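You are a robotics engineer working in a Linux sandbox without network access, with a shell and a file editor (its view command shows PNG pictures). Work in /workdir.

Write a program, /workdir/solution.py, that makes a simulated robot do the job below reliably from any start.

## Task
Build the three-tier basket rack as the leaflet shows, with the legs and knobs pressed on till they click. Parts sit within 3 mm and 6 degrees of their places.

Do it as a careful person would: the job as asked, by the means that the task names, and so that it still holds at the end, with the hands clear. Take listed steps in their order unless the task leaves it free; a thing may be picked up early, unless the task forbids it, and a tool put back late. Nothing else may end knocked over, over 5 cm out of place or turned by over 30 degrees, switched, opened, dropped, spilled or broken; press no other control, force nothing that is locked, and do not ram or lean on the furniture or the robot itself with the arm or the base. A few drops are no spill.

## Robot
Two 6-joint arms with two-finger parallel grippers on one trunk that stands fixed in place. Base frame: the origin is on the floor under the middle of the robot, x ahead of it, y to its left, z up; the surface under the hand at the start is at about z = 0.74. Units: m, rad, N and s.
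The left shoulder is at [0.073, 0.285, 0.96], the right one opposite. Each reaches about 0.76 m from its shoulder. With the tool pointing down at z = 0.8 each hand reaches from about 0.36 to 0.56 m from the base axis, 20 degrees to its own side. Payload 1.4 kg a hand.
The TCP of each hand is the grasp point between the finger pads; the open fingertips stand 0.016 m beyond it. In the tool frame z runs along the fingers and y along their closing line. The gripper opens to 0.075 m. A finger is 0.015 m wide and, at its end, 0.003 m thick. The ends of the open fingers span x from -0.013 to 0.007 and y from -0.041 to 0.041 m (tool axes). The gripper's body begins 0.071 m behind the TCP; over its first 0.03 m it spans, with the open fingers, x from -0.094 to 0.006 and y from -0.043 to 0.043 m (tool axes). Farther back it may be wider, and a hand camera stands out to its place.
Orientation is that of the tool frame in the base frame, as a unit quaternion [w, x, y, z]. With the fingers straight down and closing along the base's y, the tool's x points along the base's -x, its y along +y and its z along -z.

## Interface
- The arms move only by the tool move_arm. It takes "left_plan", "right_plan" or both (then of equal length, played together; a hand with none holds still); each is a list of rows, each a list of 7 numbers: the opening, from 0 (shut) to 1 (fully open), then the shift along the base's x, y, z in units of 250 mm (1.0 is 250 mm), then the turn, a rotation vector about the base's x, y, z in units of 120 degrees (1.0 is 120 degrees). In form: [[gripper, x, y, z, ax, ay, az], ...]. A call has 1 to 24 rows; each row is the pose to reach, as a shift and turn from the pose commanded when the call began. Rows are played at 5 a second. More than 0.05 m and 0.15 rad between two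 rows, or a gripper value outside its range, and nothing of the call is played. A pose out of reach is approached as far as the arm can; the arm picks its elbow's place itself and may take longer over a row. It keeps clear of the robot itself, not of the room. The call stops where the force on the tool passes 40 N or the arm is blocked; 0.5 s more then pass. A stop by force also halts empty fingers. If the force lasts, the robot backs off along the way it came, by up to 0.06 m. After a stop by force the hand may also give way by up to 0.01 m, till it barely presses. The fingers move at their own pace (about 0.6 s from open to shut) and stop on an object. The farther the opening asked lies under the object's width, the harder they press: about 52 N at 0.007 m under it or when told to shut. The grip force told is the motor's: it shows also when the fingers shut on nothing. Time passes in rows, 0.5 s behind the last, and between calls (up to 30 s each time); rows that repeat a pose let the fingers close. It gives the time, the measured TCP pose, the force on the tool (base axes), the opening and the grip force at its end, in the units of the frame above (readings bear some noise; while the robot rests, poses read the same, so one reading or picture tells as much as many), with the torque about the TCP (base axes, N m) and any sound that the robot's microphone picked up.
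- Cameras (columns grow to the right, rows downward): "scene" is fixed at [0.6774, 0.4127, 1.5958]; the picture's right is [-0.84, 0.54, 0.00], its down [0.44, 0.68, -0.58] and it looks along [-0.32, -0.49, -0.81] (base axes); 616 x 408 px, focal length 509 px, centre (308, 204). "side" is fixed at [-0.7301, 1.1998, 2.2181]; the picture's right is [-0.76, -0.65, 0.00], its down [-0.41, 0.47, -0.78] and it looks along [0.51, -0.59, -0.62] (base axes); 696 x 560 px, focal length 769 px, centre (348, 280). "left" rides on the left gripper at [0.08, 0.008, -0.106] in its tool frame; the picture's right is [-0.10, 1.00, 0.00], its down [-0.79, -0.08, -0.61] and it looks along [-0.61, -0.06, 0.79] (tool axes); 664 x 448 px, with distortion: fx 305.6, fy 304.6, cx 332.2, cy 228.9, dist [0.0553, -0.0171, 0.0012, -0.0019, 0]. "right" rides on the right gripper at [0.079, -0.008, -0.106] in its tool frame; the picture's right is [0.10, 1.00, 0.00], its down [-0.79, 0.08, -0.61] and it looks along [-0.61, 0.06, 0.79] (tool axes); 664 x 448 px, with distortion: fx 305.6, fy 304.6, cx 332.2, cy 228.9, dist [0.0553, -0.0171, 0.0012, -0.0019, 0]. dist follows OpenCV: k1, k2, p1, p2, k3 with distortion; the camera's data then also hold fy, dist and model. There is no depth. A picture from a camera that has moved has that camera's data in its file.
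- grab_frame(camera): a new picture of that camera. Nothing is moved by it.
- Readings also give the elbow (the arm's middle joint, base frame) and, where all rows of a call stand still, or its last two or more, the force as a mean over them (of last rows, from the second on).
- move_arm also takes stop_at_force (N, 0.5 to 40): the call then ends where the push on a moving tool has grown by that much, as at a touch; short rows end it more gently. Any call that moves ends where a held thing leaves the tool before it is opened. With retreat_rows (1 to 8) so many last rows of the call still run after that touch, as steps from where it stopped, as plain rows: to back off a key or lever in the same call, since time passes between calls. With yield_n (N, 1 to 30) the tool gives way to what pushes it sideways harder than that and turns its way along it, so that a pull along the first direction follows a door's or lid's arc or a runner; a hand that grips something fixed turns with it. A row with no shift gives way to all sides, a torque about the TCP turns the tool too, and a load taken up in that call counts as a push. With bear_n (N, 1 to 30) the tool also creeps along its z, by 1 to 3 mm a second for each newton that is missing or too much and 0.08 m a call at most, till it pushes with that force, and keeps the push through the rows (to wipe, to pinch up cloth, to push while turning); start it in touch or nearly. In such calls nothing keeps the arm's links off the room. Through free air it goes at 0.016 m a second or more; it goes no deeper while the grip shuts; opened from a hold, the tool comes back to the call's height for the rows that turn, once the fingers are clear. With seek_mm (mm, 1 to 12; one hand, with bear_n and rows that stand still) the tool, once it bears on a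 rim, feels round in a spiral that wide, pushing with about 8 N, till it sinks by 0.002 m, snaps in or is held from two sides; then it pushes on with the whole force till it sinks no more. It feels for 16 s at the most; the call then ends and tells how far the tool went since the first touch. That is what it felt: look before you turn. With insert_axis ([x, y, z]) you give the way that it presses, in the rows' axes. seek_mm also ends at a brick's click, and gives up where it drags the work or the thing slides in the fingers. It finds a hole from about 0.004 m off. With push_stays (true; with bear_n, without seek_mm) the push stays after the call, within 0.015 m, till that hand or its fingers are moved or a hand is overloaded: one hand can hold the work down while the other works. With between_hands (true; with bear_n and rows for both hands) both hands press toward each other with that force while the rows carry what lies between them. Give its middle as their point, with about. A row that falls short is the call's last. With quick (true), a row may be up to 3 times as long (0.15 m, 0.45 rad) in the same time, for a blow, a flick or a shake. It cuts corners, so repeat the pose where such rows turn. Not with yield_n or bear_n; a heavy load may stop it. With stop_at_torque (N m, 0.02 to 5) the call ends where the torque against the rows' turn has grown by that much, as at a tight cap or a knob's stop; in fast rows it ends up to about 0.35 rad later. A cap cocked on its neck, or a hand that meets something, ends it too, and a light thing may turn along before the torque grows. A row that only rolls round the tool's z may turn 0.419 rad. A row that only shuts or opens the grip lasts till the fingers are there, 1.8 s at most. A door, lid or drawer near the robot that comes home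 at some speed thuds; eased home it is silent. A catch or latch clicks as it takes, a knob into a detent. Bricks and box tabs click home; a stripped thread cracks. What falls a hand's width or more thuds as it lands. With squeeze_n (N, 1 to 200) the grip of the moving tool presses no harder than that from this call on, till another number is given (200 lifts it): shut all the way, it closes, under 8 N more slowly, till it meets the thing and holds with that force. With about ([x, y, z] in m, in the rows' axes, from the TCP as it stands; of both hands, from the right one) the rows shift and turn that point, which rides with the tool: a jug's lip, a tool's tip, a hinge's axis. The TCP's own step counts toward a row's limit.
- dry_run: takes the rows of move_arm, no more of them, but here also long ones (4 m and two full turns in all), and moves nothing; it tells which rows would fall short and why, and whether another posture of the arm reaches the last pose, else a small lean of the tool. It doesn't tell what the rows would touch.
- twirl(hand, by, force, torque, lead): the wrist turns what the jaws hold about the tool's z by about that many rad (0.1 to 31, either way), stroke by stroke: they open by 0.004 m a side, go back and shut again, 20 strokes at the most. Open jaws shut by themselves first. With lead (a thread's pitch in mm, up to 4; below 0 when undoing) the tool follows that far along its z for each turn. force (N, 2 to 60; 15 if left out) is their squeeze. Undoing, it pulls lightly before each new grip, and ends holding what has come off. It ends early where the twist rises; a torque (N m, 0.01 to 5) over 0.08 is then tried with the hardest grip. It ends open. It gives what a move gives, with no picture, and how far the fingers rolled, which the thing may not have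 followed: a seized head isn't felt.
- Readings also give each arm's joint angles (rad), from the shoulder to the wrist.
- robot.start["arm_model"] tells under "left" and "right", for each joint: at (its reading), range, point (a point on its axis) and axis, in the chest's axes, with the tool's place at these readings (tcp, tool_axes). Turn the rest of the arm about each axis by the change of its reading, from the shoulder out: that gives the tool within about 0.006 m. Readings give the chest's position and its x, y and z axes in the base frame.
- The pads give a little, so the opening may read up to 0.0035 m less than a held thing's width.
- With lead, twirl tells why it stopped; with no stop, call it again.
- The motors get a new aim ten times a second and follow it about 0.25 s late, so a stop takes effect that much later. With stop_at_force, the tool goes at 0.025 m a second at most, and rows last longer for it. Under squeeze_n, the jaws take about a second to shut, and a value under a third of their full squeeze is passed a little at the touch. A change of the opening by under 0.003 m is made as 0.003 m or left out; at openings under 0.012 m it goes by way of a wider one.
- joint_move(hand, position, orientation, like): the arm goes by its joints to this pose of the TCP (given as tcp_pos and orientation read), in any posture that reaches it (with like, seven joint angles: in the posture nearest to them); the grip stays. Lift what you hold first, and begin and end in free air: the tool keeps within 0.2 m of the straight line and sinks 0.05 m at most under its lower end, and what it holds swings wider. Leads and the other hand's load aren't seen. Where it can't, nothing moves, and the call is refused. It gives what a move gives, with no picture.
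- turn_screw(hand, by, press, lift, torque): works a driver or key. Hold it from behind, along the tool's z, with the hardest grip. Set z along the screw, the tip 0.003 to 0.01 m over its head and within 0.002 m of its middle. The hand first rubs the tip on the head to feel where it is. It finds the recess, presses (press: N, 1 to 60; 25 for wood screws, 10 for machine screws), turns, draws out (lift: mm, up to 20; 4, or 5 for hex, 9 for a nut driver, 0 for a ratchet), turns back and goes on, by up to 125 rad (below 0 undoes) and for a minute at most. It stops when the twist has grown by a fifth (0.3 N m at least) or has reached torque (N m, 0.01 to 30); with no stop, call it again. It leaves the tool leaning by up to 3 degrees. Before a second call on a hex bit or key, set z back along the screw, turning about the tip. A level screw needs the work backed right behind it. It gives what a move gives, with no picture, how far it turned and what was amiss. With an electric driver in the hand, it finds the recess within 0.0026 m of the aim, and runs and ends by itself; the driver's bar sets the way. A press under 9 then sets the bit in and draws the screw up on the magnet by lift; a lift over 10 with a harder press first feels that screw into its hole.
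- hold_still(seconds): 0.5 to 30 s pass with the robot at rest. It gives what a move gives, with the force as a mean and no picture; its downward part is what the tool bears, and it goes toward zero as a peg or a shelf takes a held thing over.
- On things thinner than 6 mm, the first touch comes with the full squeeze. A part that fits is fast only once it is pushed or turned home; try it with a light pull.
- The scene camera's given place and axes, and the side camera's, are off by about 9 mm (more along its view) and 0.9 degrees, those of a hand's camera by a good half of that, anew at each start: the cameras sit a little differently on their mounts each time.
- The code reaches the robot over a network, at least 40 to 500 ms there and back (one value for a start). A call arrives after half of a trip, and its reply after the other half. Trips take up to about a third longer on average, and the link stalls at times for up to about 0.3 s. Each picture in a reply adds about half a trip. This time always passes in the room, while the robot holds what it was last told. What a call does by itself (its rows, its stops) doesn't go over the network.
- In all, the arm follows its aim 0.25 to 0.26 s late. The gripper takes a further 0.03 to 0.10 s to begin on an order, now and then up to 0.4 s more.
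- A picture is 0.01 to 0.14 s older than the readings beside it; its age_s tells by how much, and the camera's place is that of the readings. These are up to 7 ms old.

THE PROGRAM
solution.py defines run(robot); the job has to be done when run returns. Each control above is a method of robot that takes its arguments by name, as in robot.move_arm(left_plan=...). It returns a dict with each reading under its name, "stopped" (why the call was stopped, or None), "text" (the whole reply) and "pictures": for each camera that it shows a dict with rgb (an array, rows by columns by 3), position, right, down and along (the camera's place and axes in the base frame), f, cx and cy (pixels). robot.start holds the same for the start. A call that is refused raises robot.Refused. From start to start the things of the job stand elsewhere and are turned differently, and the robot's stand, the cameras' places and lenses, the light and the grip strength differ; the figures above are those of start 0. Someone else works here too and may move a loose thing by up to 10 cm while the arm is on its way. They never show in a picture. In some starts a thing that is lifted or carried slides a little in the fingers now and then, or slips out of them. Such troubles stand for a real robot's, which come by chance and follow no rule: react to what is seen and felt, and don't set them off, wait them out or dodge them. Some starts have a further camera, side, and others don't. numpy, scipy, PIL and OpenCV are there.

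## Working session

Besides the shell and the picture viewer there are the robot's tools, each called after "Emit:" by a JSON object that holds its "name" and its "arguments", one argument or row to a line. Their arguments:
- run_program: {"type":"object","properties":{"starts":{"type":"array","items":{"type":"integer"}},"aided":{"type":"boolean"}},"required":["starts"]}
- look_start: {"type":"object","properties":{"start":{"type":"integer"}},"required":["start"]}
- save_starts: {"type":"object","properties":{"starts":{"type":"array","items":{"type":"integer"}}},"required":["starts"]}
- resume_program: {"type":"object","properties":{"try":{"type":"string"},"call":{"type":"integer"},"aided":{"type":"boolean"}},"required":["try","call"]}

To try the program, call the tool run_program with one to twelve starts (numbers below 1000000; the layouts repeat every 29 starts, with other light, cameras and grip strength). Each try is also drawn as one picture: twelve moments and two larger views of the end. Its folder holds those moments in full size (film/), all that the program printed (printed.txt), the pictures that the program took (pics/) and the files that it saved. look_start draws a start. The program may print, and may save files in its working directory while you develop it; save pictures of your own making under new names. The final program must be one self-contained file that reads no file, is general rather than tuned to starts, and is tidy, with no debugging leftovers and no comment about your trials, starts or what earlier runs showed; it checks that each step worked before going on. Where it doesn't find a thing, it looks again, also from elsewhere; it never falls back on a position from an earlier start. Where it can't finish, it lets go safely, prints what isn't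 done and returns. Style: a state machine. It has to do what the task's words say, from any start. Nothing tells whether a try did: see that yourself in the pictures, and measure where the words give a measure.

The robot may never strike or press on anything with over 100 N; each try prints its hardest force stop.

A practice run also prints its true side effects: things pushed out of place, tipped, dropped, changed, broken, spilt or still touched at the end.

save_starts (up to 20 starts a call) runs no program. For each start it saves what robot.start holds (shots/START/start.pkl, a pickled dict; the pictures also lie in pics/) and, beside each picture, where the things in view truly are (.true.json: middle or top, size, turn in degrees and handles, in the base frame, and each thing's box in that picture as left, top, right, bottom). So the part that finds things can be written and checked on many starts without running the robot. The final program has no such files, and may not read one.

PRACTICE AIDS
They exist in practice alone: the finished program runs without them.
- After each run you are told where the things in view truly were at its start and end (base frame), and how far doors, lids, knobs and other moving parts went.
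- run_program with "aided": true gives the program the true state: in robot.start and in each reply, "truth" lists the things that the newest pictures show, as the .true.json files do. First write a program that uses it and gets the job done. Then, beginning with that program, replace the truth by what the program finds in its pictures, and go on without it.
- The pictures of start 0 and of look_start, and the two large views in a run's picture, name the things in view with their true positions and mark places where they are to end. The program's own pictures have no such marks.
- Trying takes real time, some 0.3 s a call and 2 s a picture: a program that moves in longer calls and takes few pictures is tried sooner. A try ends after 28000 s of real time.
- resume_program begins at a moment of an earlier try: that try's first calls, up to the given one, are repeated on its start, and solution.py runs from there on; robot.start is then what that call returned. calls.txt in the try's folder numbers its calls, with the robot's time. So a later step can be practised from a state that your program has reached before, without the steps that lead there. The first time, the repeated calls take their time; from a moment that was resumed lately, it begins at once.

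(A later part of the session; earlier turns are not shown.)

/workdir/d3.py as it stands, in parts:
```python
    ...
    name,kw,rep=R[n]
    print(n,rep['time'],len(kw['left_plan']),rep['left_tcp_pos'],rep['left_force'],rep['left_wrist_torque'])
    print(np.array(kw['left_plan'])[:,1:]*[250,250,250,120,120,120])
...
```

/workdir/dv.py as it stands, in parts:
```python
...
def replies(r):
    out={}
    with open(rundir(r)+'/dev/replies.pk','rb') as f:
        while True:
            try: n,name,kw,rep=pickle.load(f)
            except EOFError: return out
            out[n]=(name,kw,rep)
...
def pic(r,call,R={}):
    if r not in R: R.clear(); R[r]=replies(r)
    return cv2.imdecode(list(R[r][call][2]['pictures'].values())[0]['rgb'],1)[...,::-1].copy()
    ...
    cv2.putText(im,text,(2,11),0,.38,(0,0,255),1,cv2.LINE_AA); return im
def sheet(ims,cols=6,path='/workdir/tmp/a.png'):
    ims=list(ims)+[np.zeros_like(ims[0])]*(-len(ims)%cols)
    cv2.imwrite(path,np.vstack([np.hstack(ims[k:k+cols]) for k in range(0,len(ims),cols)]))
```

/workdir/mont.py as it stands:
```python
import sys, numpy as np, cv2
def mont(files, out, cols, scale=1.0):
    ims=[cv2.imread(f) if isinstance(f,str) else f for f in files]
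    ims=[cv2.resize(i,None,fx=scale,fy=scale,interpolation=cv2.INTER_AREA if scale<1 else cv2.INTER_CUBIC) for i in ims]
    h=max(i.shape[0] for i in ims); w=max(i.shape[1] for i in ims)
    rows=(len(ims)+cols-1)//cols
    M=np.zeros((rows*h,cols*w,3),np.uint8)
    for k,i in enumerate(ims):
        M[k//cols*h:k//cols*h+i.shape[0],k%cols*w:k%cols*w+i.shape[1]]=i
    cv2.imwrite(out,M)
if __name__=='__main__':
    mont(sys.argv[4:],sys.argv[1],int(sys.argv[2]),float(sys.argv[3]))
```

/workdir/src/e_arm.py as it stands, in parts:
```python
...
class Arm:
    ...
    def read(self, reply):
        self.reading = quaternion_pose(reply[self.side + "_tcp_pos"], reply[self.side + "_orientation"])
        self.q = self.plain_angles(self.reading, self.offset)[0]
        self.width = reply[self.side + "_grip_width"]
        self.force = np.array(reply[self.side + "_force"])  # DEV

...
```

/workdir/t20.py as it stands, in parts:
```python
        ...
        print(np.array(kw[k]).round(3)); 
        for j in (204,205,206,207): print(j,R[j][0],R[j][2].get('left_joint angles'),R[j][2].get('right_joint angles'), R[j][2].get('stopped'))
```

```bash
cd /workdir && cat > tmp/v.py <<'EOF'
import cv2,glob,numpy as np,sys
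run=sys.argv[1]; ims=[]
for c in sys.argv[2:]:
    f=sorted(glob.glob(f'runs/{run}/dev/v{int(c):04d}_*.jpg'))
    if f: im=cv2.resize(cv2.imread(f[-1]),(664,448),interpolation=cv2.INTER_AREA)
    else:
        exec(open('dv.py').read()); im=cv2.resize(pic(run,int(c)),(664,448))
    cv2.putText(im,str(c),(5,20),0,.7,(0,0,255),2); ims.append(im)
n=3 if len(ims)!=4 else 2
while len(ims)%n: ims.append(ims[0]*0)
cv2.imwrite('tmp/a.png',np.vstack([np.hstack(ims[k:k+n]) for k in range(0,len(ims),n)]))
EOF
python3 tmp/v.py 033_start181 422 722 735 468 483 50; python3 - <<'EOF'
exec(open('/workdir/dv.py').read())
R=replies('033_start181')
for c in (421,423,721,723):
    n,kw,r=R[c]; s='left' if 'left_plan' in kw else 'right'
    print(c,s,len(kw[s+'_plan']),np.array(r[s+'_tcp_pos'])*1e3,r[s+'_force'],np.array(kw[s+'_plan'][-1][1:4])*250, r['time'], r[s+'_joint angles'])
EOF
```

```text
421 right 6 [334.5  66.4 801.9] [-1.5, -1.0, 0.4] [2.77 1.57 5.44] 993.2 [0.956, 0.906, 0.0, 1.213, 0.944, 1.457, -0.824]
423 right 11 [344.1  67.2 785.8] [-2.2, -2.4, 8.4] [ -2.33   9.02 -43.02] 997.3 [0.97, 0.955, 0.0, 1.196, 0.906, 1.541, -0.808]
721 left 18 [420.3 192.4 800. ] [0.3, -0.1, 0.1] [ 131.84 -149.01 -266.77] 1644.3 [0.456, 0.6, 0.0, 1.815, 0.747, 2.197, 1.559]
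723 left 11 [437.4 209.7 789.7] [-2.7, -2.4, 12.5] [ 11.93  23.94 -35.87] 1647.3 [0.408, 0.62, 0.0, 1.843, 0.62, 2.227, 1.442]
```

View /workdir/tmp/a.png

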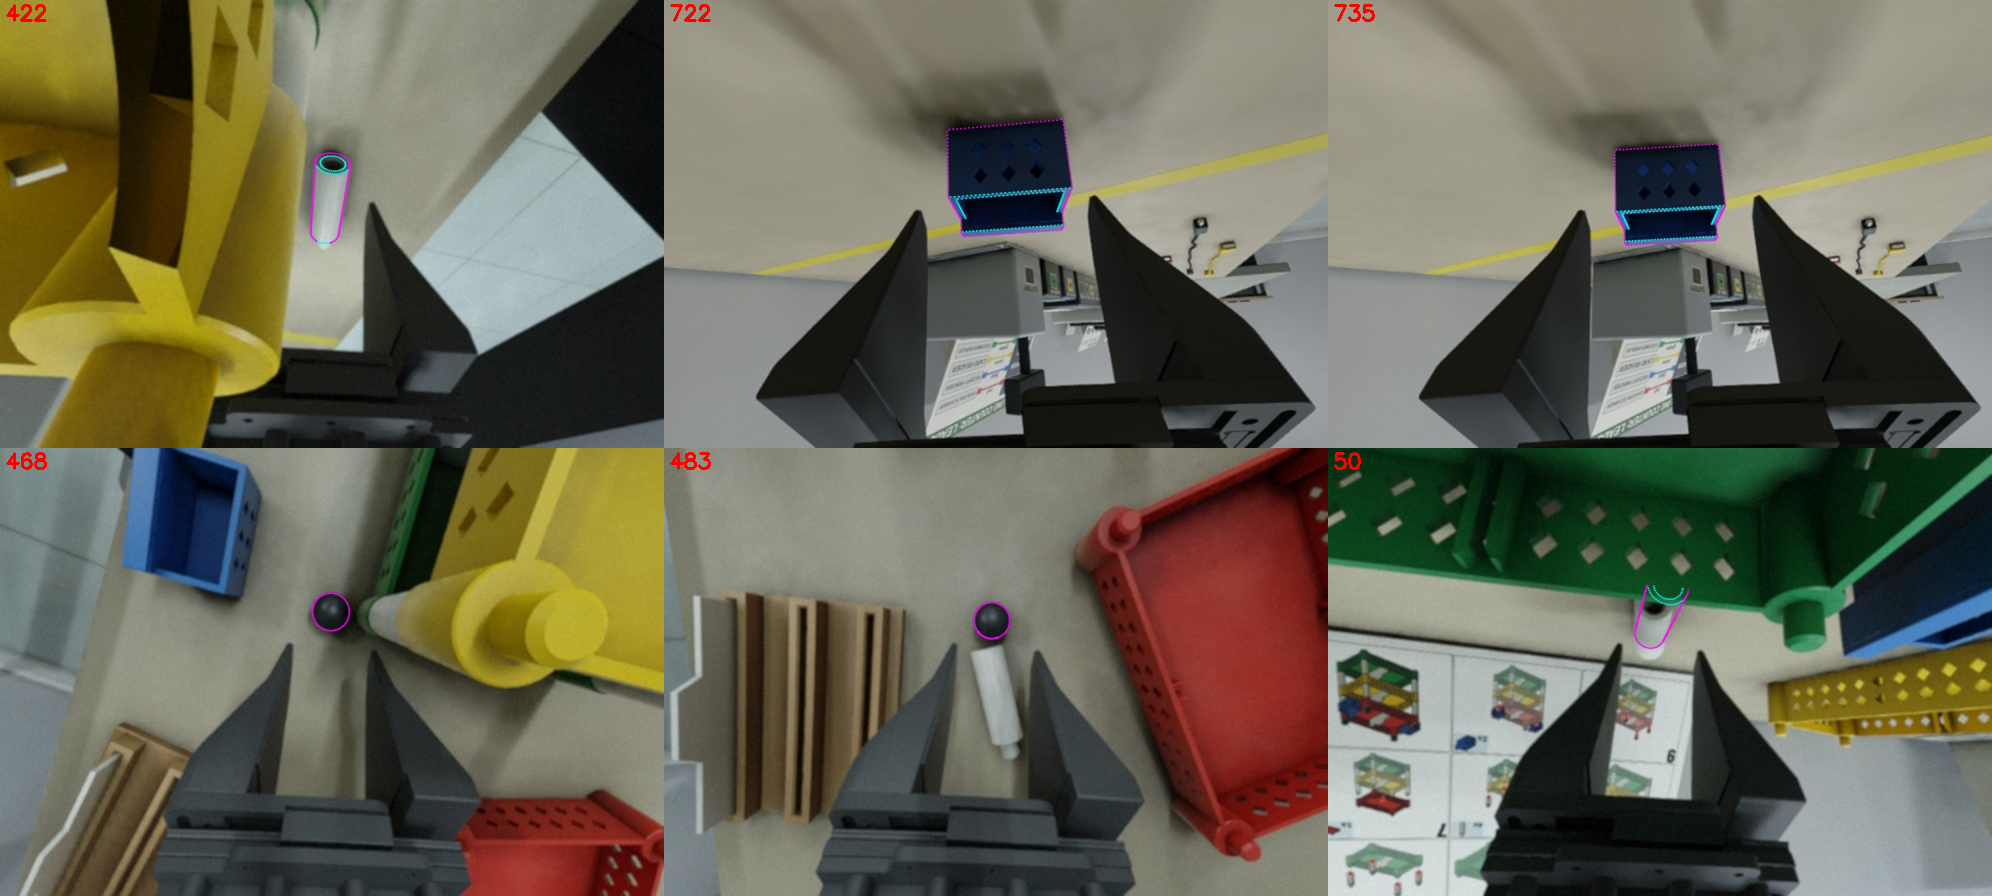

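```bash
cd /workdir && grep -n -B6 "can't be made out in its holder" runs/033_start182/log.txt | grep -E "PLAN|focus|PRINT" | sed 's/  */ /g' | cut -c1-170; grep -A12 "can't be made out in its holder" runs/033_start182/log.txt | tail -12 | sed 's/  */ /g'| cut -c1-170; echo; grep -B7 "in the fingers can't" runs/033_start187/log.txt | grep -E "PLAN|held|turned|PRINT|closed|focus" | sed 's/  */ /g' | cut -c1-200; echo; grep -B6 -A3 "didn't get" runs/033_start186/log.txt | grep -v STATE | sed 's/  */ /g' | cut -c1-170; echo;  grep -B6 -A6 "lies under" runs/033_start185/log.txt | grep -v STATE | sed 's/  */ /g' | cut -c1-170
```

```text
486-[484 1277s 192c] PLAN white divider r c0.7 at[ 460. -487. 783.] tilt36 -> SEAT r c0.6 at[453. -16. 984.] tilt36 grasp [ 3. 0. 35.] [-0.59 0. -0.81]
488-[487 1291s 193c] focus divider shown 0.77 score 0.48 edges 0.81 [ 0.29 0.47 0. 0. -0. -0.12] [-0. -0. -1.9 -0.3 0.25 -0. ]
489:[487 1291s 193c] PRINT the divider can't be made out in its holder
492-[487 1291s 194c] PLAN white divider r c1.7 at[ 460. -487. 783.] tilt36 -> SEAT r c0.6 at[453. -16. 984.] tilt36 grasp [ 3. 0. 35.] [-0.59 0. -0.81]
494-[489 1295s 194c] focus divider shown 0.77 score 0.47 edges 0.78 [ 0.29 0.86 0. 0. -0. 0.02] [-0. -0. -1.81 -0.2 0.26 -0. ]
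495:[489 1295s 194c] PRINT the divider can't be made out in its holder
498-[489 1295s 195c] PLAN white divider r c2.7 at[ 461. -486. 783.] tilt36 -> SEAT r c0.6 at[453. -16. 984.] tilt36 grasp [ 3. 0. 35.] [-0.59 0. -0.81]
500-[491 1299s 195c] focus divider shown 0.77 score 0.44 edges 0.75 [ 0.16 0.08 0. 0. -0. 0.06] [-0. -0. -1.9 -0.26 0.26 -0. ]
501:[491 1299s 195c] PRINT the divider can't be made out in its holder
[491 1299s 195c] STATE recover
[491 1299s 196c] STATE decide
[491 1299s 196c] PLAN white divider r c2.3 at[ 469. -444. 780.] tilt36 -> SEAT r c2.0 at[411. -15. 981.] tilt36 grasp [45. 0. 32.] [-0.59 0. -0.81]
[491 1299s 196c] STATE take
[493 1304s 197c] focus divider shown 0.98 score 0.94 edges 0.78 [-0.4 0.19 0. 0. -0. 0.05] [ 0. -0. -1.97 -0.28 0.38 -0. ]
[493 1304s 197c] restance [-0.43 0.23 0. -0. 0. 0.05]
[494 1308s 197c] at grasp [ 1.11 1.01 -0.45 -0.24 -0.3 0.07]
[495 1309s 197c] closed 2.1 3.0
[496 1311s 197c] STATE put
[498 1319s 198c] sag [-0.41 6.06 9.23 -6.09 -2.89 -5.15] miss [ 0.36 0.53 -4.03]
[499 1319s 198c] held divider shown 0.22 score 0.78 edges 0.77 [ 0. 0.17 -0. 0.2 0. 0.34]
[499 1319s 198c] rack shown 0.92 score 0.90 edges 0.86 [array([ 1.31, -0.42, 0. , -0. , 0. , -0.53]), array([-0.33, 0.11, -1.07, 0.05, -0.08, 0.01]), array([ 0.01, 0.04, 

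[359 984s 169c] held leg shown 0.61 score 0.36 edges 0.61 [ 0.17 -0.06 -0.21 0.04 -0.15 -0. ]
[359 984s 169c] turned shown 0.56 score 0.26 edges 0.41
[361 988s 170c] held leg shown 0.61 score 0.26 edges 0.53 [0. 0. 0. 0. 0. 0.]
[361 988s 170c] turned shown 0.56 score 0.17 edges 0.29
[362 992s 170c] PRINT the leg in the fingers can't be made out
[366 1001s 172c] held leg shown 0.61 score 0.34 edges 0.59 [-0.45 -0.18 0.42 0.47 -0.18 -0.14]
[366 1001s 172c] turned shown 0.56 score 0.25 edges 0.39
[368 1005s 172c] held leg shown 0.61 score 0.26 edges 0.50 [0. 0. 0. 0. 0. 0.]
[368 1005s 172c] turned shown 0.52 score 0.29 edges 0.41
[369 1009s 172c] PRINT the leg in the fingers can't be made out
[369 1009s 173c] PLAN white leg r c0.0 at[ 522. -153. 959.] tilt20 -> SEAT r c2.2 at[ 523. -153. 925.] tilt19 grasp [-4. -1. 42.] [ 0.33 0. -0.94]
[371 1013s 174c] held leg shown 0.61 score 0.30 edges 0.54 [0. 0. 0. 0. 0. 0.]
[371 1013s 174c] turned shown 0.57 score 0.29 edges 0.42
[371 1013s 174c] PRINT the leg in the fingers can't be made out

[38 95s 37c] PLAN white leg l c0.6 at[495. 295. 760.] tilt0 -> spot l c0.9 at[488. 383. 760.] tilt0 grasp [-11. 0. 27.] [1. 0. 0.]
[41 111s 37c] focus leg shown 1.00 score 0.97 edges 0.98 [-0.04 0.4 0. 0. -0. 0.35] [-0. 0. -0.85 -0.13 0.11 -0. ]
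[41 111s 37c] restance [-0.2 0.45 0. -0. -0. 0.35]
[42 114s 37c] at grasp [ 3.37 0.99 37.72 1.62 -1.44 -0.03]
[42 114s 37c] closed 35.6 20.0
[44 117s 37c] PRINT the fingers didn't get the leg
[44 117s 38c] site [0.46 0.03] 90.0
--
[326 751s 153c] PLAN white leg l c0.6 at[449. 368. 760.] tilt9 -> pass l c0.3 at[364. 45. 861.] tilt19 r c0.5 at[339. 28. 865.] tilt63 -> SEAT r c0.3 at[ 503. -217. 934.]
[328 762s 153c] focus leg shown 1.00 score 0.93 edges 0.86 [ 0.71 -0.27 0. 0. -0. -0.6 ] [ 0. 0. -1.96 0.03 0. 0. ]
[328 762s 153c] restance [ 0.62 -0.05 0. -0. 0. -0.6 ]
[329 765s 153c] at grasp [-0.23 -1.72 26.45 -0.6 -0.92 -0.22]
[329 765s 153c] closed 35.8 20.0
[331 768s 153c] PRINT the fingers didn't get the leg
[331 768s 155c] PLAN white leg l c0.7 at[263. -84. 760.] tilt0 -> pass l c0.4 at[368. 29. 867.] tilt56 r c0.6 at[340. -1. 885.] tilt68 -> SEAT r c0.3 at[ 503. -217. 934.]

[142 352s 73c] homed [-0.54 -0.84 -1.44 -0.1 0.18 -0.01]
[143 354s 73c] closed 57.1 58.0
[145 360s 74c] sag [ 0.32 2.77 0.33 0.57 -1.66 -1.66] miss [-0.19 0.28 -0.01]
[146 360s 74c] held cup shown 0.68 score 0.81 edges 0.78 [ 0.04 0.12 1.76 -0.04 2.25 0.02]
[148 365s 74c] laid [18.72 4.04 17.86 0.85 -4.67 -0.15]
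[148 365s 74c] PRINT something lies under the cup
[148 365s 74c] aside cup 4.112827648352825
[148 365s 74c] PLAN blue cup r c0.0 at[ 433. -185. 783.] tilt42 -> spot r c0.6 at[ 403. -326. 766.] tilt38 grasp [ 0. -8. 26.] [ 0. 0.61 -0.79]
[150 372s 74c] sag [0.62 5.76 0.67 2.1 5.28 1.41] miss [-1.23 -0.31 -1.48]
```

```bash
cd /workdir && ls && wc -l src/* && ls snaps 2>/dev/null | tail -5
```

```text
armdata.pkl
armdata2.pkl
build.py
cal5.py
d1.py
d2.py
d3.py
d4.py
d5.py
dimfit.py
dv.py
e1.py
e2.py
e3.py
e4.py
e5.py
e6.py
e7.py
ed.py
legt.py
lg.sh
lint.py
mont.py
mounts.pkl
old
old_x
pics
pl.sh
plan29.py
runs
shots
sim.py
snap.sh
snaps
solution.py
sp.sh
src
start0
sv.py
t1.py
t10.py
t11.py
t12.py
t13.py
t14.py
t15.py
t16.py
t17.py
t18.py
t2.py
t20.py
t21.py
t22.py
t23.py
t24.py
t3.py
t30.py
t31.py
t32.py
t33.py
t34.py
t35.py
t36.py
t37.py
t38.py
t4.py
t40.py
t41.py
t42.py
t43.py
t44.py
t45.py
t5.py
t6.py
t7.py
t8.py
t9.py
tmp
   130 src/a_geom.py
   150 src/b_shape.py
   142 src/c_parts.py
   309 src/d_vision.py
   218 src/e_arm.py
   129 src/f_kinds.py
   236 src/g_find.py
   132 src/h_world.py
   341 src/i_plan.py
   246 src/j_rig.py
   271 src/k_scout.py
   426 src/l_hands.py
   534 src/m_job.py
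   183 src/z_dev.py
  3447 total
143708_before030.tgz
155839_before031.tgz
171039_before032.tgz
181200_before_tidy.tgz
181510_before033.tgz
```

```bash
cd /workdir && cat src/l_hands.py
```

```text
# ---------------------------------------------------------------- the rack

PITCH = 101.2 * MM
STUD = 12 * MM
HOVER = 20 * MM
PRESSES = (19, 23, 27, 31)


class Seat(Node):
    """Where a part is to go. Over the last `depth` of its way down it slides on to what is there; with a `drop` it
    is let go that much too high. A cup is brought in sideways, along its seat's y, till it leans on the wall. The
    guide is the seat of the basket that can be seen beyond the held part."""

    def __init__(self, kind, colour, place, parent=None, depth=0.0, drop=0.0):
        super().__init__(place, parent)
        self.kind, self.colour, self.depth, self.drop = kind, colour, depth, drop
        self.ghost = Part(kind, colour, np.eye(4), self)
        self.part = None
        self.rise = depth + HOVER * (1.5 if kind is BASKET and parent else 1)
        self.clicks = parent is not None and kind in (LEG, KNOB)
        self.sideways = EY * (parent is not None and kind is CUP)
        self.guide = None if kind is BASKET else parent

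    def takes(self, part):
        return (self.kind, self.colour) == (part.kind, part.colour)

    def admits(self, grasp):
        """Whether no fingertip goes ahead of a part that is brought in sideways."""
        return (gripper_balls(grasp.tool, grasp.width)[HAND[:, 2] > 0] @ self.sideways).max() < 23 * MM

    def over(self, height, short=0.0):
        return raised(self.world() @ pose(-short * self.sideways), height + self.drop)


def leaflet():
    """The leaflet's steps, each a list of seats. The first seat is the rack's site on the bench."""
    steps, basket = [], None
    for colour, post in zip(TIERS, [(LEG, "white"), (LEG, "white"), (KNOB, "black")]):
        basket = Seat(BASKET, colour, pose(PITCH * EZ), basket, STUD if basket else 0.0)
        steps += [[basket], [Seat(DIVIDER, "white", flat_pose(0, 0, FLOOR, 90 * DEG), basket, 36 * MM)],
                  [Seat(*post, pose(point), basket, STUD) for point in POSTS]]
    ends = [flat_pose(end * 113 * MM, 0, 0, end * 90 * DEG) for end in (-1, 1)]
    return steps + [[Seat(CUP, "blue", place, basket, 16 * MM) for place in ends]]


# ---------------------------------------------------------------- what the hands do

ARM_PLAY = np.array([1.5 * MM] * 3 + [0.3 * DEG] * 3)
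PINCH_PLAY = np.array([3 * MM, 0.4 * MM, 3 * MM, 0.7 * DEG, 4 * DEG, 0.7 * DEG])
EDGE_ON_PLAY = PINCH_PLAY * [0.001, 1, 0.001, 1, 0.001, 1]
SLIDES = lattice((9, 0.75), 0, (9, 1.5), 0, (15, 1.875), 0)
WIDE_SLIDES = lattice((24, 1.5), 0, (24, 3), 0, (60, 3.75), 0)
SHIFTS = lattice((9, 1), (9, 1), (9, 1.5), 0, 0, 0)
END_FOR_END = pose(66 * MM * EZ, turns(math.pi, 1))
SKIDS = lattice((24, 1.5), (24, 1.5), 0, 0, 0, (6, 1.5))


def lift_of(part):
    return 0.03 if part.world()[2, 3] > TABLE + 4 * MM and part.kind in (DIVIDER, BASKET, CUP) else 0.02


class Hands:
    """Carries out the moves of a plan, and raises Trouble where a picture or a reading belies one."""

    def __init__(self, rig, world, planner, mover, scout):
        self.rig, self.world, self.planner, self.mover, self.scout = rig, world, planner, mover, scout

    def take(self, stance):
        """Look at a part from close by, grip it and lift it."""
        arm, grasp, part = stance.arm, stance.grasp, stance.at
        arm.trim = np.eye(4)
        for _ in range(3):
            before = stance.tool
            self.mover.travel(arm, arm.angles(backed(before, STANDOFF)), grasp.opening, shake=0.75)
            self.scout.focus(arm, part)
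            place = part.kind.nearest_spin(part.world(), stance.place)
            stances = self.planner.stances(arm, [grasp], place[None], lift_of(part), [part])
            if not stances:
                raise Trouble(f"there is no room to grip the {part.kind.name} that way")
            stance = stances[0]
            log("restance", gap(stance.tool, before) * S6)
            if size_of(gap(stance.tool, before)) < 8 * MM:
                break
        lift = lift_of(part)
        self.close(arm, part, grasp, stance.place)
        self.mover.glide(arm, raised(arm.node.place, lift))
        arm.trim = np.eye(4)
        arm.update()
        if part.kind is BASKET:
            self.find_held(self.rig.look(arm), arm)

    def rake(self, stroke):
        """Look at a part from close by, rake it nearer and look for it again."""
        arm, part = stroke.arm, stroke.at
        arm.trim = np.eye(4)
        self.mover.travel(arm, stroke.sweep[1], 0.0, shake=0.75)
        self.scout.focus(arm, part, 0.4)
        strokes = self.planner.strokes(arm, part, [part])
        if not strokes:
            raise Trouble(f"there is no room to rake the {part.kind.name} nearer")
        stroke = min(strokes, key=lambda new: new.cost + 30 * size_of(gap(new.tool, stroke.tool)))
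        self.mover.travel(arm, stroke.sweep[1], shake=0.75)
        self.scout.forget(part)
        self.mover.glide(arm, *stroke.tools[1:3], step=4 * MM)
        log("raked", gap(arm.node.place, stroke.tools[2]) * S6, arm.force)
        self.mover.glide(arm, stroke.tools[3], shake=0.75)
        self.scout.observe(self.rig.look(arm))

    def drag(self, drag):
        """Pinch the rack's top basket, slide the rack and find it again."""
        arm, basket, site = drag.arm, drag.at, drag.at.chain()[-1]
        arm.trim, arm.grasp = np.eye(4), drag.grasp
        self.mover.travel(arm, arm.angles(backed(drag.tool, STANDOFF)), drag.grasp.opening, shake=0.75)
        self.sight(arm, basket.parent, held=False)
        self.pinch(arm, basket, drag.grasp, BASKET.nearest_spin(basket.world(), drag.place))
        start = arm.node.place
        try:
            self.mover.glide(arm, pose(drag.shift) @ start, shake=0.5, step=3 * MM)
        finally:
            log("dragged", gap(arm.node.place, pose(drag.shift) @ start) * S6)
            site.place = BASKET.level(arm.node.place @ inv(start) @ site.place, site.place)
            self.let_go(arm)
        self.sight(arm, basket.parent, held=False)

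    def pinch(self, arm, part, grasp, place):
        """Move in and shut the fingers on a part that is at this pose."""
        tool = place @ grasp.tool
        self.mover.glide(arm, backed(tool, 0.025), tool, shake=0.625)
        log("at grasp", gap(arm.node.place, tool) * S6)
        if self.mover.home_in(arm, tool) < 12 * MM:
            self.rig.grip(arm, 0.0)
        log("closed", arm.width * 1e3, grasp.width * 1e3)
        if not max(grasp.width - 4.5 * MM, MM) < arm.width < grasp.width + 2 * MM:
            self.rig.grip(arm, grasp.opening)
            self.mover.glide(arm, backed(arm.node.place, STANDOFF))
            raise Trouble(f"the fingers didn't get the {part.kind.name}")

    def close(self, arm, part, grasp, place):
        """Pinch a part, which from now on rides with the hand."""
        self.pinch(arm, part, grasp, place)
        self.world.remove(part)
        self.world.parts.append(part)
        part.credit(1.0)
        off = gap(inv(arm.node.place) @ place @ grasp.tool, np.eye(4))
        arm.pinch.place = nudge(np.eye(4), off * [1, 0, 1, 0, 1, 0])
        part.place, part.parent = inv(grasp.tool), arm.pinch
        arm.held, arm.grasp = part, grasp

    def hand_over(self, give, receive):
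        """One hand holds the part out, and the other takes it."""
        giver, taker, part = give.arm, receive.arm, give.arm.held
        self.mover.travel(giver, give.q, shake=0.75)
        self.sight(giver)
        taker.trim = np.eye(4)
        place = part.kind.nearest_spin(part.world(), receive.place)
        q = taker.angles(backed(place @ receive.grasp.tool, STANDOFF))
        self.mover.travel(taker, q, receive.grasp.opening, shake=0.75)
        view = self.rig.look(taker)
        before = giver.node.place  # DEV
        seen = locate(view, [part], {giver.node: 1.5 * ARM_PLAY}, self.world.bodies() + giver.gripper(), (SHIFTS, 3))
        log("  pass fit", gap(giver.node.place, before) * S6, f"shown {seen.shown:.2f} score {seen.score:.2f} edges {seen.edges:.2f}")
        show(view, [part], giver.gripper())
        if seen.edges < MADE_OUT or seen.shown < 0.3:
            raise Trouble(f"the {taker.side} hand can't make out the {part.kind.name}")
        giver.trim = giver.node.place @ inv(giver.tool(giver.q))
        self.close(taker, part, receive.grasp, part.kind.nearest_spin(part.world(), receive.place))
        self.let_go(giver)
        self.mover.park(giver)

    def let_go(self, arm):
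        """Open the fingers and draw them back."""
        arm.held, arm.sag = None, SAG
        self.rig.grip(arm, arm.grasp.opening)
        self.mover.glide(arm, backed(arm.node.place, STANDOFF))

    def holding(self, arm):
        """The stance of an arm with the grasp that it turns out to have."""
        part = arm.held
        arm.grasp = Grasp(inv(arm.pinch.place @ part.place), arm.grasp.width, 0)
        arm.pinch.place, part.place = np.eye(4), inv(arm.grasp.tool)
        stance = Stance(arm, arm.grasp, part.world(), arm.q, 0)
        stance.at = part
        return stance

    def find_held(self, view, arm):
        """Find how the part lies in the fingers, and return the play it was given, or None if it can't be made out.
        A hand sees its own divider only edge-on."""
        part, play, searches = arm.held, PINCH_PLAY, (SLIDES, WIDE_SLIDES)
        if part.kind is BASKET:
            searches = (3, 30) + searches
        elif part.kind is DIVIDER:
            play, searches = EDGE_ON_PLAY, (3,)
        before = arm.pinch.place  # DEV
        seen = locate(view, [part], {arm.pinch: play}, self.world.bodies(), searches)
        log("  held", part.kind.name, f"shown {seen.shown:.2f} score {seen.score:.2f} edges {seen.edges:.2f}", gap(arm.pinch.place, before) * S6)
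        if part.kind is LEG and seen.edges < 0.78:
            self.turn_round(view, arm, seen)
        if size_of(gap(arm.pinch.place, np.eye(4))) > 9 * MM:
            show(view, [part], self.world.bodies())
            raise Trouble(f"the {part.kind.name} has slid in the fingers")
        return play if seen.edges > MADE_OUT or part.kind is DIVIDER else None

    def turn_round(self, view, arm, seen):
        """Check that a held leg doesn't fit a picture much better end for end."""
        leg, priors = arm.held, (arm.pinch.place, arm.held.place)
        arm.pinch.place, leg.place = np.eye(4), leg.place @ END_FOR_END
        turned = locate(view, [leg], {arm.pinch: PINCH_PLAY}, self.world.bodies(), (SLIDES,))
        log("  turned", f"shown {turned.shown:.2f} score {turned.score:.2f} edges {turned.edges:.2f}")
        if turned.edges > max(seen.edges + 0.15, 0.77) and turned.score > seen.score:
            raise Trouble("the leg lies the other way round in the fingers")
        arm.pinch.place, leg.place = priors

    def look_across(self, arm, seat):
        """Have the other hand look at the face of a divider held over its seat, to find how it lies in the fingers."""
        view = self.scout.face(arm.other, arm.held, arm.held.world()[:3, 1])
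        self.mover.park(arm.other)
        others = self.world.bodies() + arm.fingers()
        log("  across view", bool(view))
        if view and locate(view, [seat.parent.part], {view: 2 * ARM_PLAY}, others, (12, 3, SKIDS)).edges > MADE_OUT:
            before = arm.pinch.place  # DEV
            locate(view, [arm.held], {arm.pinch: PINCH_PLAY}, others, (SLIDES, WIDE_SLIDES), 0.65)
            seen = Evidence(view, arm.held, others)  # DEV
            log("  ACROSS", f"facing {unit(arm.held.middle() - view.world()[:3, 3]) @ arm.held.world()[:3, 1]:.2f} shown {seen.shown:.2f} score {seen.score:.2f} edges {seen.edges:.2f}", gap(arm.pinch.place, before) * S6)
            show(view, [arm.held, seat.parent.part], others)

    def find_rack(self, view, arm, basket):
        """Find where the hand is by a basket of the rack. Returns the play of what was moved, and the parts to see."""
        free = {basket.chain()[-1]: loose(3 * MM, 2 * DEG, *RIGID), arm.node: ARM_PLAY}
        free.setdefault(basket, loose(0.5 * MM, 0.3 * DEG, 0.5 * MM, 0.3 * DEG))
        parts = sorted((part for part in self.world.parts if part.built and basket in part.chain()),
                       key=lambda part: part is not basket.part)
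        priors = [node.place for node in free]  # DEV
        seen = locate(view, parts[:1], free, self.world.bodies(), (12, 3, 30, SKIDS), 0.45)
        log("  rack", f"shown {seen.shown:.2f} score {seen.score:.2f} edges {seen.edges:.2f}", [gap(n.place, p) * S6 for n, p in zip(free, priors)])
        if max(seen.edges, seen.score - 0.07) < MADE_OUT:
            show(view, parts, self.world.bodies())
            raise Lost(f"the {basket.colour} basket isn't where it was", arm, basket)
        return free, parts

    def sight(self, arm, basket=None, held=True):
        """Find in a picture how the part lies in the fingers, and where the hand is by the basket on a seat."""
        view = self.rig.look(arm)
        if held and (play := self.find_held(view, arm)) is None:
            show(view, [arm.held], self.world.bodies())
            raise Trouble(f"the {arm.held.kind.name} in the fingers can't be made out")
        free, bodies = self.find_rack(view, arm, basket) if basket else ({}, [])
        if held:
            free[arm.pinch], bodies = play, [arm.held] + bodies
        Fit([view], free, bodies, self.world.bodies(), reach=3)
        arm.trim = arm.node.place @ inv(arm.tool(arm.q))
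        show(view, bodies, self.world.bodies())

    def tool_for(self, arm, place):
        """The tool's pose that has the held part at a pose that looks like this one."""
        return arm.held.kind.nearest_spin(place, arm.held.world()) @ inv(arm.pinch.place @ arm.held.place)

    def miss(self, arm, place):
        return gap(arm.held.world(), arm.held.kind.nearest_spin(place, arm.held.world()))

    def hover(self, stance):
        """Carry the part to just over its seat."""
        arm, seat = stance.arm, stance.at
        place = seat.kind.nearest_spin(seat.over(seat.rise, 12 * MM), stance.place)
        self.mover.travel(arm, arm.angles(place @ inv(arm.pinch.place @ arm.held.place)), shake=1.0)
        if seat.kind is BASKET:
            arm.sag = np.clip(arm.q - arm.aim, -0.06, 0.06)

    def lay(self, stance):
        """Set the held part down on the bench."""
        arm, part, seat = stance.arm, stance.arm.held, stance.at
        self.hover(stance)
        self.find_held(self.rig.look(arm), arm)
        self.mover.glide(arm, self.tool_for(arm, seat.over(4 * MM)))
        self.mover.glide(arm, self.tool_for(arm, seat.over(-1.5 * MM)), shake=0.5, step=3 * MM)
        log("laid", self.miss(arm, seat.over(0)) * S6)
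        if self.miss(arm, seat.over(0))[2] > 7 * MM:
            self.withdraw(arm, seat)
            raise Trouble(f"something lies under the {part.kind.name}")
        resting = part.kind.nearest_spin(seat.world(), part.world())
        part.place, part.parent = part.kind.level(part.world(), resting), None
        self.let_go(arm)
        self.scout.focus(arm, part)

    def peek(self, arm, seat):
        """Look past a held basket, from wherever nearby most of the rack's top shows."""
        view, centre = self.rig.look(arm), self.tool_for(arm, seat.over(seat.rise))
        others, here, options = self.world.bodies(), arm.node.place, []
        below = [part for part in self.world.parts if part.built and seat.parent in part.chain()]
        for shift in np.vstack([ring(0, 0, 0, radius, 12) for radius in (0.04, 0.06, 0.08, 0.1)]):
            q, slack = arm.solve(inv(arm.trim) @ pose(shift) @ centre)
            passing = arm.balls(spaced([arm.q, q], 0.03)[1:], arm.width, arm.load())
            if slack > 0.05 and self.world.room(*passing).min() > 6 * MM:
                arm.node.place = pose(shift) @ centre
                count = sum(len(view.outline(part, others)[0]) for part in below)
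                options.append((min(count, 550) - 2500 * np.linalg.norm(shift), arm.node.place))
        arm.node.place = here
        log("peek", max([round(count) for count, _ in options] + [-999]))
        self.mover.glide(arm, max(options, key=lambda option: option[0], default=(0, centre))[1], shake=1.0)
        self.sight(arm, seat.parent)
        self.mover.glide(arm, self.tool_for(arm, seat.over(seat.rise - 5 * MM)))

    def align(self, arm, seat, dither):
        """Bring the part to just over where it starts to slide on, and say whether nothing kept it from there."""
        for _ in range(3):
            self.mover.glide(arm, self.tool_for(arm, dither @ seat.over(seat.depth + 4 * MM, 5 * MM)), shake=1.0)
            sag = np.clip(arm.q - arm.aim, -0.06, 0.06)
            self.sight(arm, seat.guide)
            miss = self.miss(arm, dither @ seat.over(seat.depth + 4 * MM, 5 * MM))
            log("aligned", miss * S6)
            if size_of(miss * [1, 1, 0.3, 0.5, 0.5, 1]) < 1.1 * MM:
                break
            arm.sag = (arm.sag + sag) / 2
        return seat.kind is BASKET or np.linalg.norm(miss[:3]) < 6.5 * MM

    def sink(self, arm, seat, dither, start, end):
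        """Lower the part gently from one height to another, wiggle it if it sticks, and say whether it got there."""
        above, tool = (self.tool_for(arm, dither @ seat.over(height, -2 * MM)) for height in (start, end))
        self.mover.glide(arm, above, tool, step=2.5 * MM)
        log("down", end * 1e3, self.miss(arm, seat.world()) * S6, arm.force)
        point = (arm.node.place[:3, 3] + seat.world()[:3, 3]) / 2 if seat.kind is BASKET else seat.world()[:3, 3]
        nudging = -(0.5 if end else 3.5) * EZ
        self.rig.push(arm, arm.angles(tool), point, nudging, shake=0.7)
        log("nudged", self.miss(arm, seat.world()) * S6, arm.force)
        stuck = self.miss(arm, seat.over(end))[2]
        if stuck < 7 * MM:
            return True
        for way in 4.5 * MM * self.bearings(arm, seat):
            self.rig.push(arm, arm.angles(pose(way + (stuck - 6 * MM) * EZ) @ tool), point, -EZ, shake=0.7)
            log("wiggled", self.miss(arm, seat.world()) * S6, arm.force)
            if self.miss(arm, seat.over(end))[2] < stuck - 3 * MM:
                self.rig.push(arm, arm.angles(tool), point, nudging, shake=0.7)
                break
        return self.miss(arm, seat.over(end))[2] < 7 * MM

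    def enter(self, arm, seat, dither):
        """Lower the part, a long way in stages, and say whether a picture shows that it went on."""
        heights = [seat.depth + 3 * MM] + [23 * MM, 12 * MM] * (seat.kind is DIVIDER) + [0]
        for start, end in zip(heights, heights[1:]):
            if not self.sink(arm, seat, dither, start, end):
                break
        self.sight(arm, seat.guide, held=not seat.clicks and seat.kind is not DIVIDER)
        miss = self.miss(arm, seat.world())
        log("seen", miss * S6)
        return (np.linalg.norm(miss[:3] * ([0.6, 0.6, 1] if seat.clicks else 1)) < 6 * MM
                and np.linalg.norm(miss[3:]) < (2.5 if seat.kind is BASKET else 7) * DEG)

    @staticmethod
    def bearings(arm, seat):
        """Four level directions; the first two lie along the camera's line of sight, where it judges worst."""
        along = unit((seat.world()[:3, 3] - apply(arm.node.place, CAMERA)) * [1, 1, 0])
        return np.array([-along, along, cross(along, EZ), cross(EZ, along)])

    def slide_on(self, arm, seat):
        """Try till the part goes on, each time a little aside of the last."""
        clicks = self.rig.clicks
        for way in [np.zeros(3)] * (2 if seat.kind is DIVIDER else 1) + list(self.bearings(arm, seat)):
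            self.sight(arm, seat.guide)
            if seat.kind is BASKET:
                self.peek(arm, seat)
            elif seat.kind is DIVIDER:
                self.look_across(arm, seat)
                self.sight(arm, seat.guide)
            dither = pose(2.5 * MM * way)
            entered = self.align(arm, seat, dither) and self.enter(arm, seat, dither)
            if entered or seat.clicks and self.rig.clicks > clicks:
                return
            if seat.kind is DIVIDER and self.miss(arm, seat.world())[2] < seat.depth - 6 * MM:
                self.unwedge(arm, seat)
            self.withdraw(arm, seat)
        raise Trouble(f"the {seat.kind.name} won't go on")

    def unwedge(self, arm, seat):
        """Set straight a divider that went in askew, lest it take the basket along when it is drawn out."""
        self.look_across(arm, seat)
        self.mover.glide(arm, self.tool_for(arm, seat.over(self.miss(arm, seat.world())[2])), shake=1.0, step=2.5 * MM)

    def withdraw(self, arm, seat):
        height = seat.rise - max(self.miss(arm, seat.over(0))[2], 0)
        if height > 3 * MM:
            self.mover.glide(arm, raised(arm.node.place, height), shake=0.75)

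    def press(self, arm, seat, clicks):
        """Press harder and harder till the part clicks. The push leans toward the rack's middle, lest the rack tip."""
        point, site = seat.world()[:3, 3], seat.chain()[-1].world()[:3, 3]
        way = unit(unit((site - point) * [1, 1, 0]) * 0.1 - EZ)
        q = arm.angles(raised(arm.node.place, -self.miss(arm, seat.world())[2]))
        for force in PRESSES:
            self.rig.push(arm, q, point, force * way)
            log("pressed", force, self.rig.clicks - clicks, self.miss(arm, seat.world()) * S6)
            if self.rig.clicks > clicks:
                return
        raise Trouble(f"the {seat.kind.name} doesn't click")

    def mate(self, stance):
        """Slide the held part on to its seat, press it home if it is to click, and let go."""
        arm, part, seat = stance.arm, stance.arm.held, stance.at
        self.hover(stance)
        clicks = self.rig.clicks
        try:
            self.slide_on(arm, seat)
            if seat.clicks:
                self.press(arm, seat, clicks)
        except Trouble:
            if not (seat.clicks and self.rig.clicks > clicks):
                if arm.held:
                    self.withdraw(arm, seat)
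                raise
        part.place, part.parent = seat.kind.nearest_spin(seat.world(), part.world()), None
        arm.held = None

    def check(self, arm, part, seat):
        """Whether a picture shows the part on its seat; None if it doesn't show the part."""
        view, others = self.rig.look(arm), self.world.bodies()
        free, bodies = self.find_rack(view, arm, seat.guide) if seat.guide else ({}, [])
        part.place = seat.kind.nearest_spin(seat.world(), part.place)
        play = loose(2 * MM, 2 * DEG, 2 * MM, 2 * DEG)
        seen = locate(view, [part], {part: play}, others, (3, SHIFTS) + (30,) * (part.colour != "white"))
        Fit([view], {part: play, **free}, [part] + bodies, others, reach=3)
        miss = gap(part.place, seat.kind.nearest_spin(seat.world(), part.place))
        log("CHECK", part.kind.name, f"shown {seen.shown:.2f} score {seen.score:.2f} edges {seen.edges:.2f}", miss * S6)
        show(view, [part] + bodies, others)
        if seen.edges > MADE_OUT:
            return bool((np.abs(miss) < [4 * MM] * 3 + [(2 if seat.kind is BASKET else 5) * DEG] * 3).all())
        return None
```

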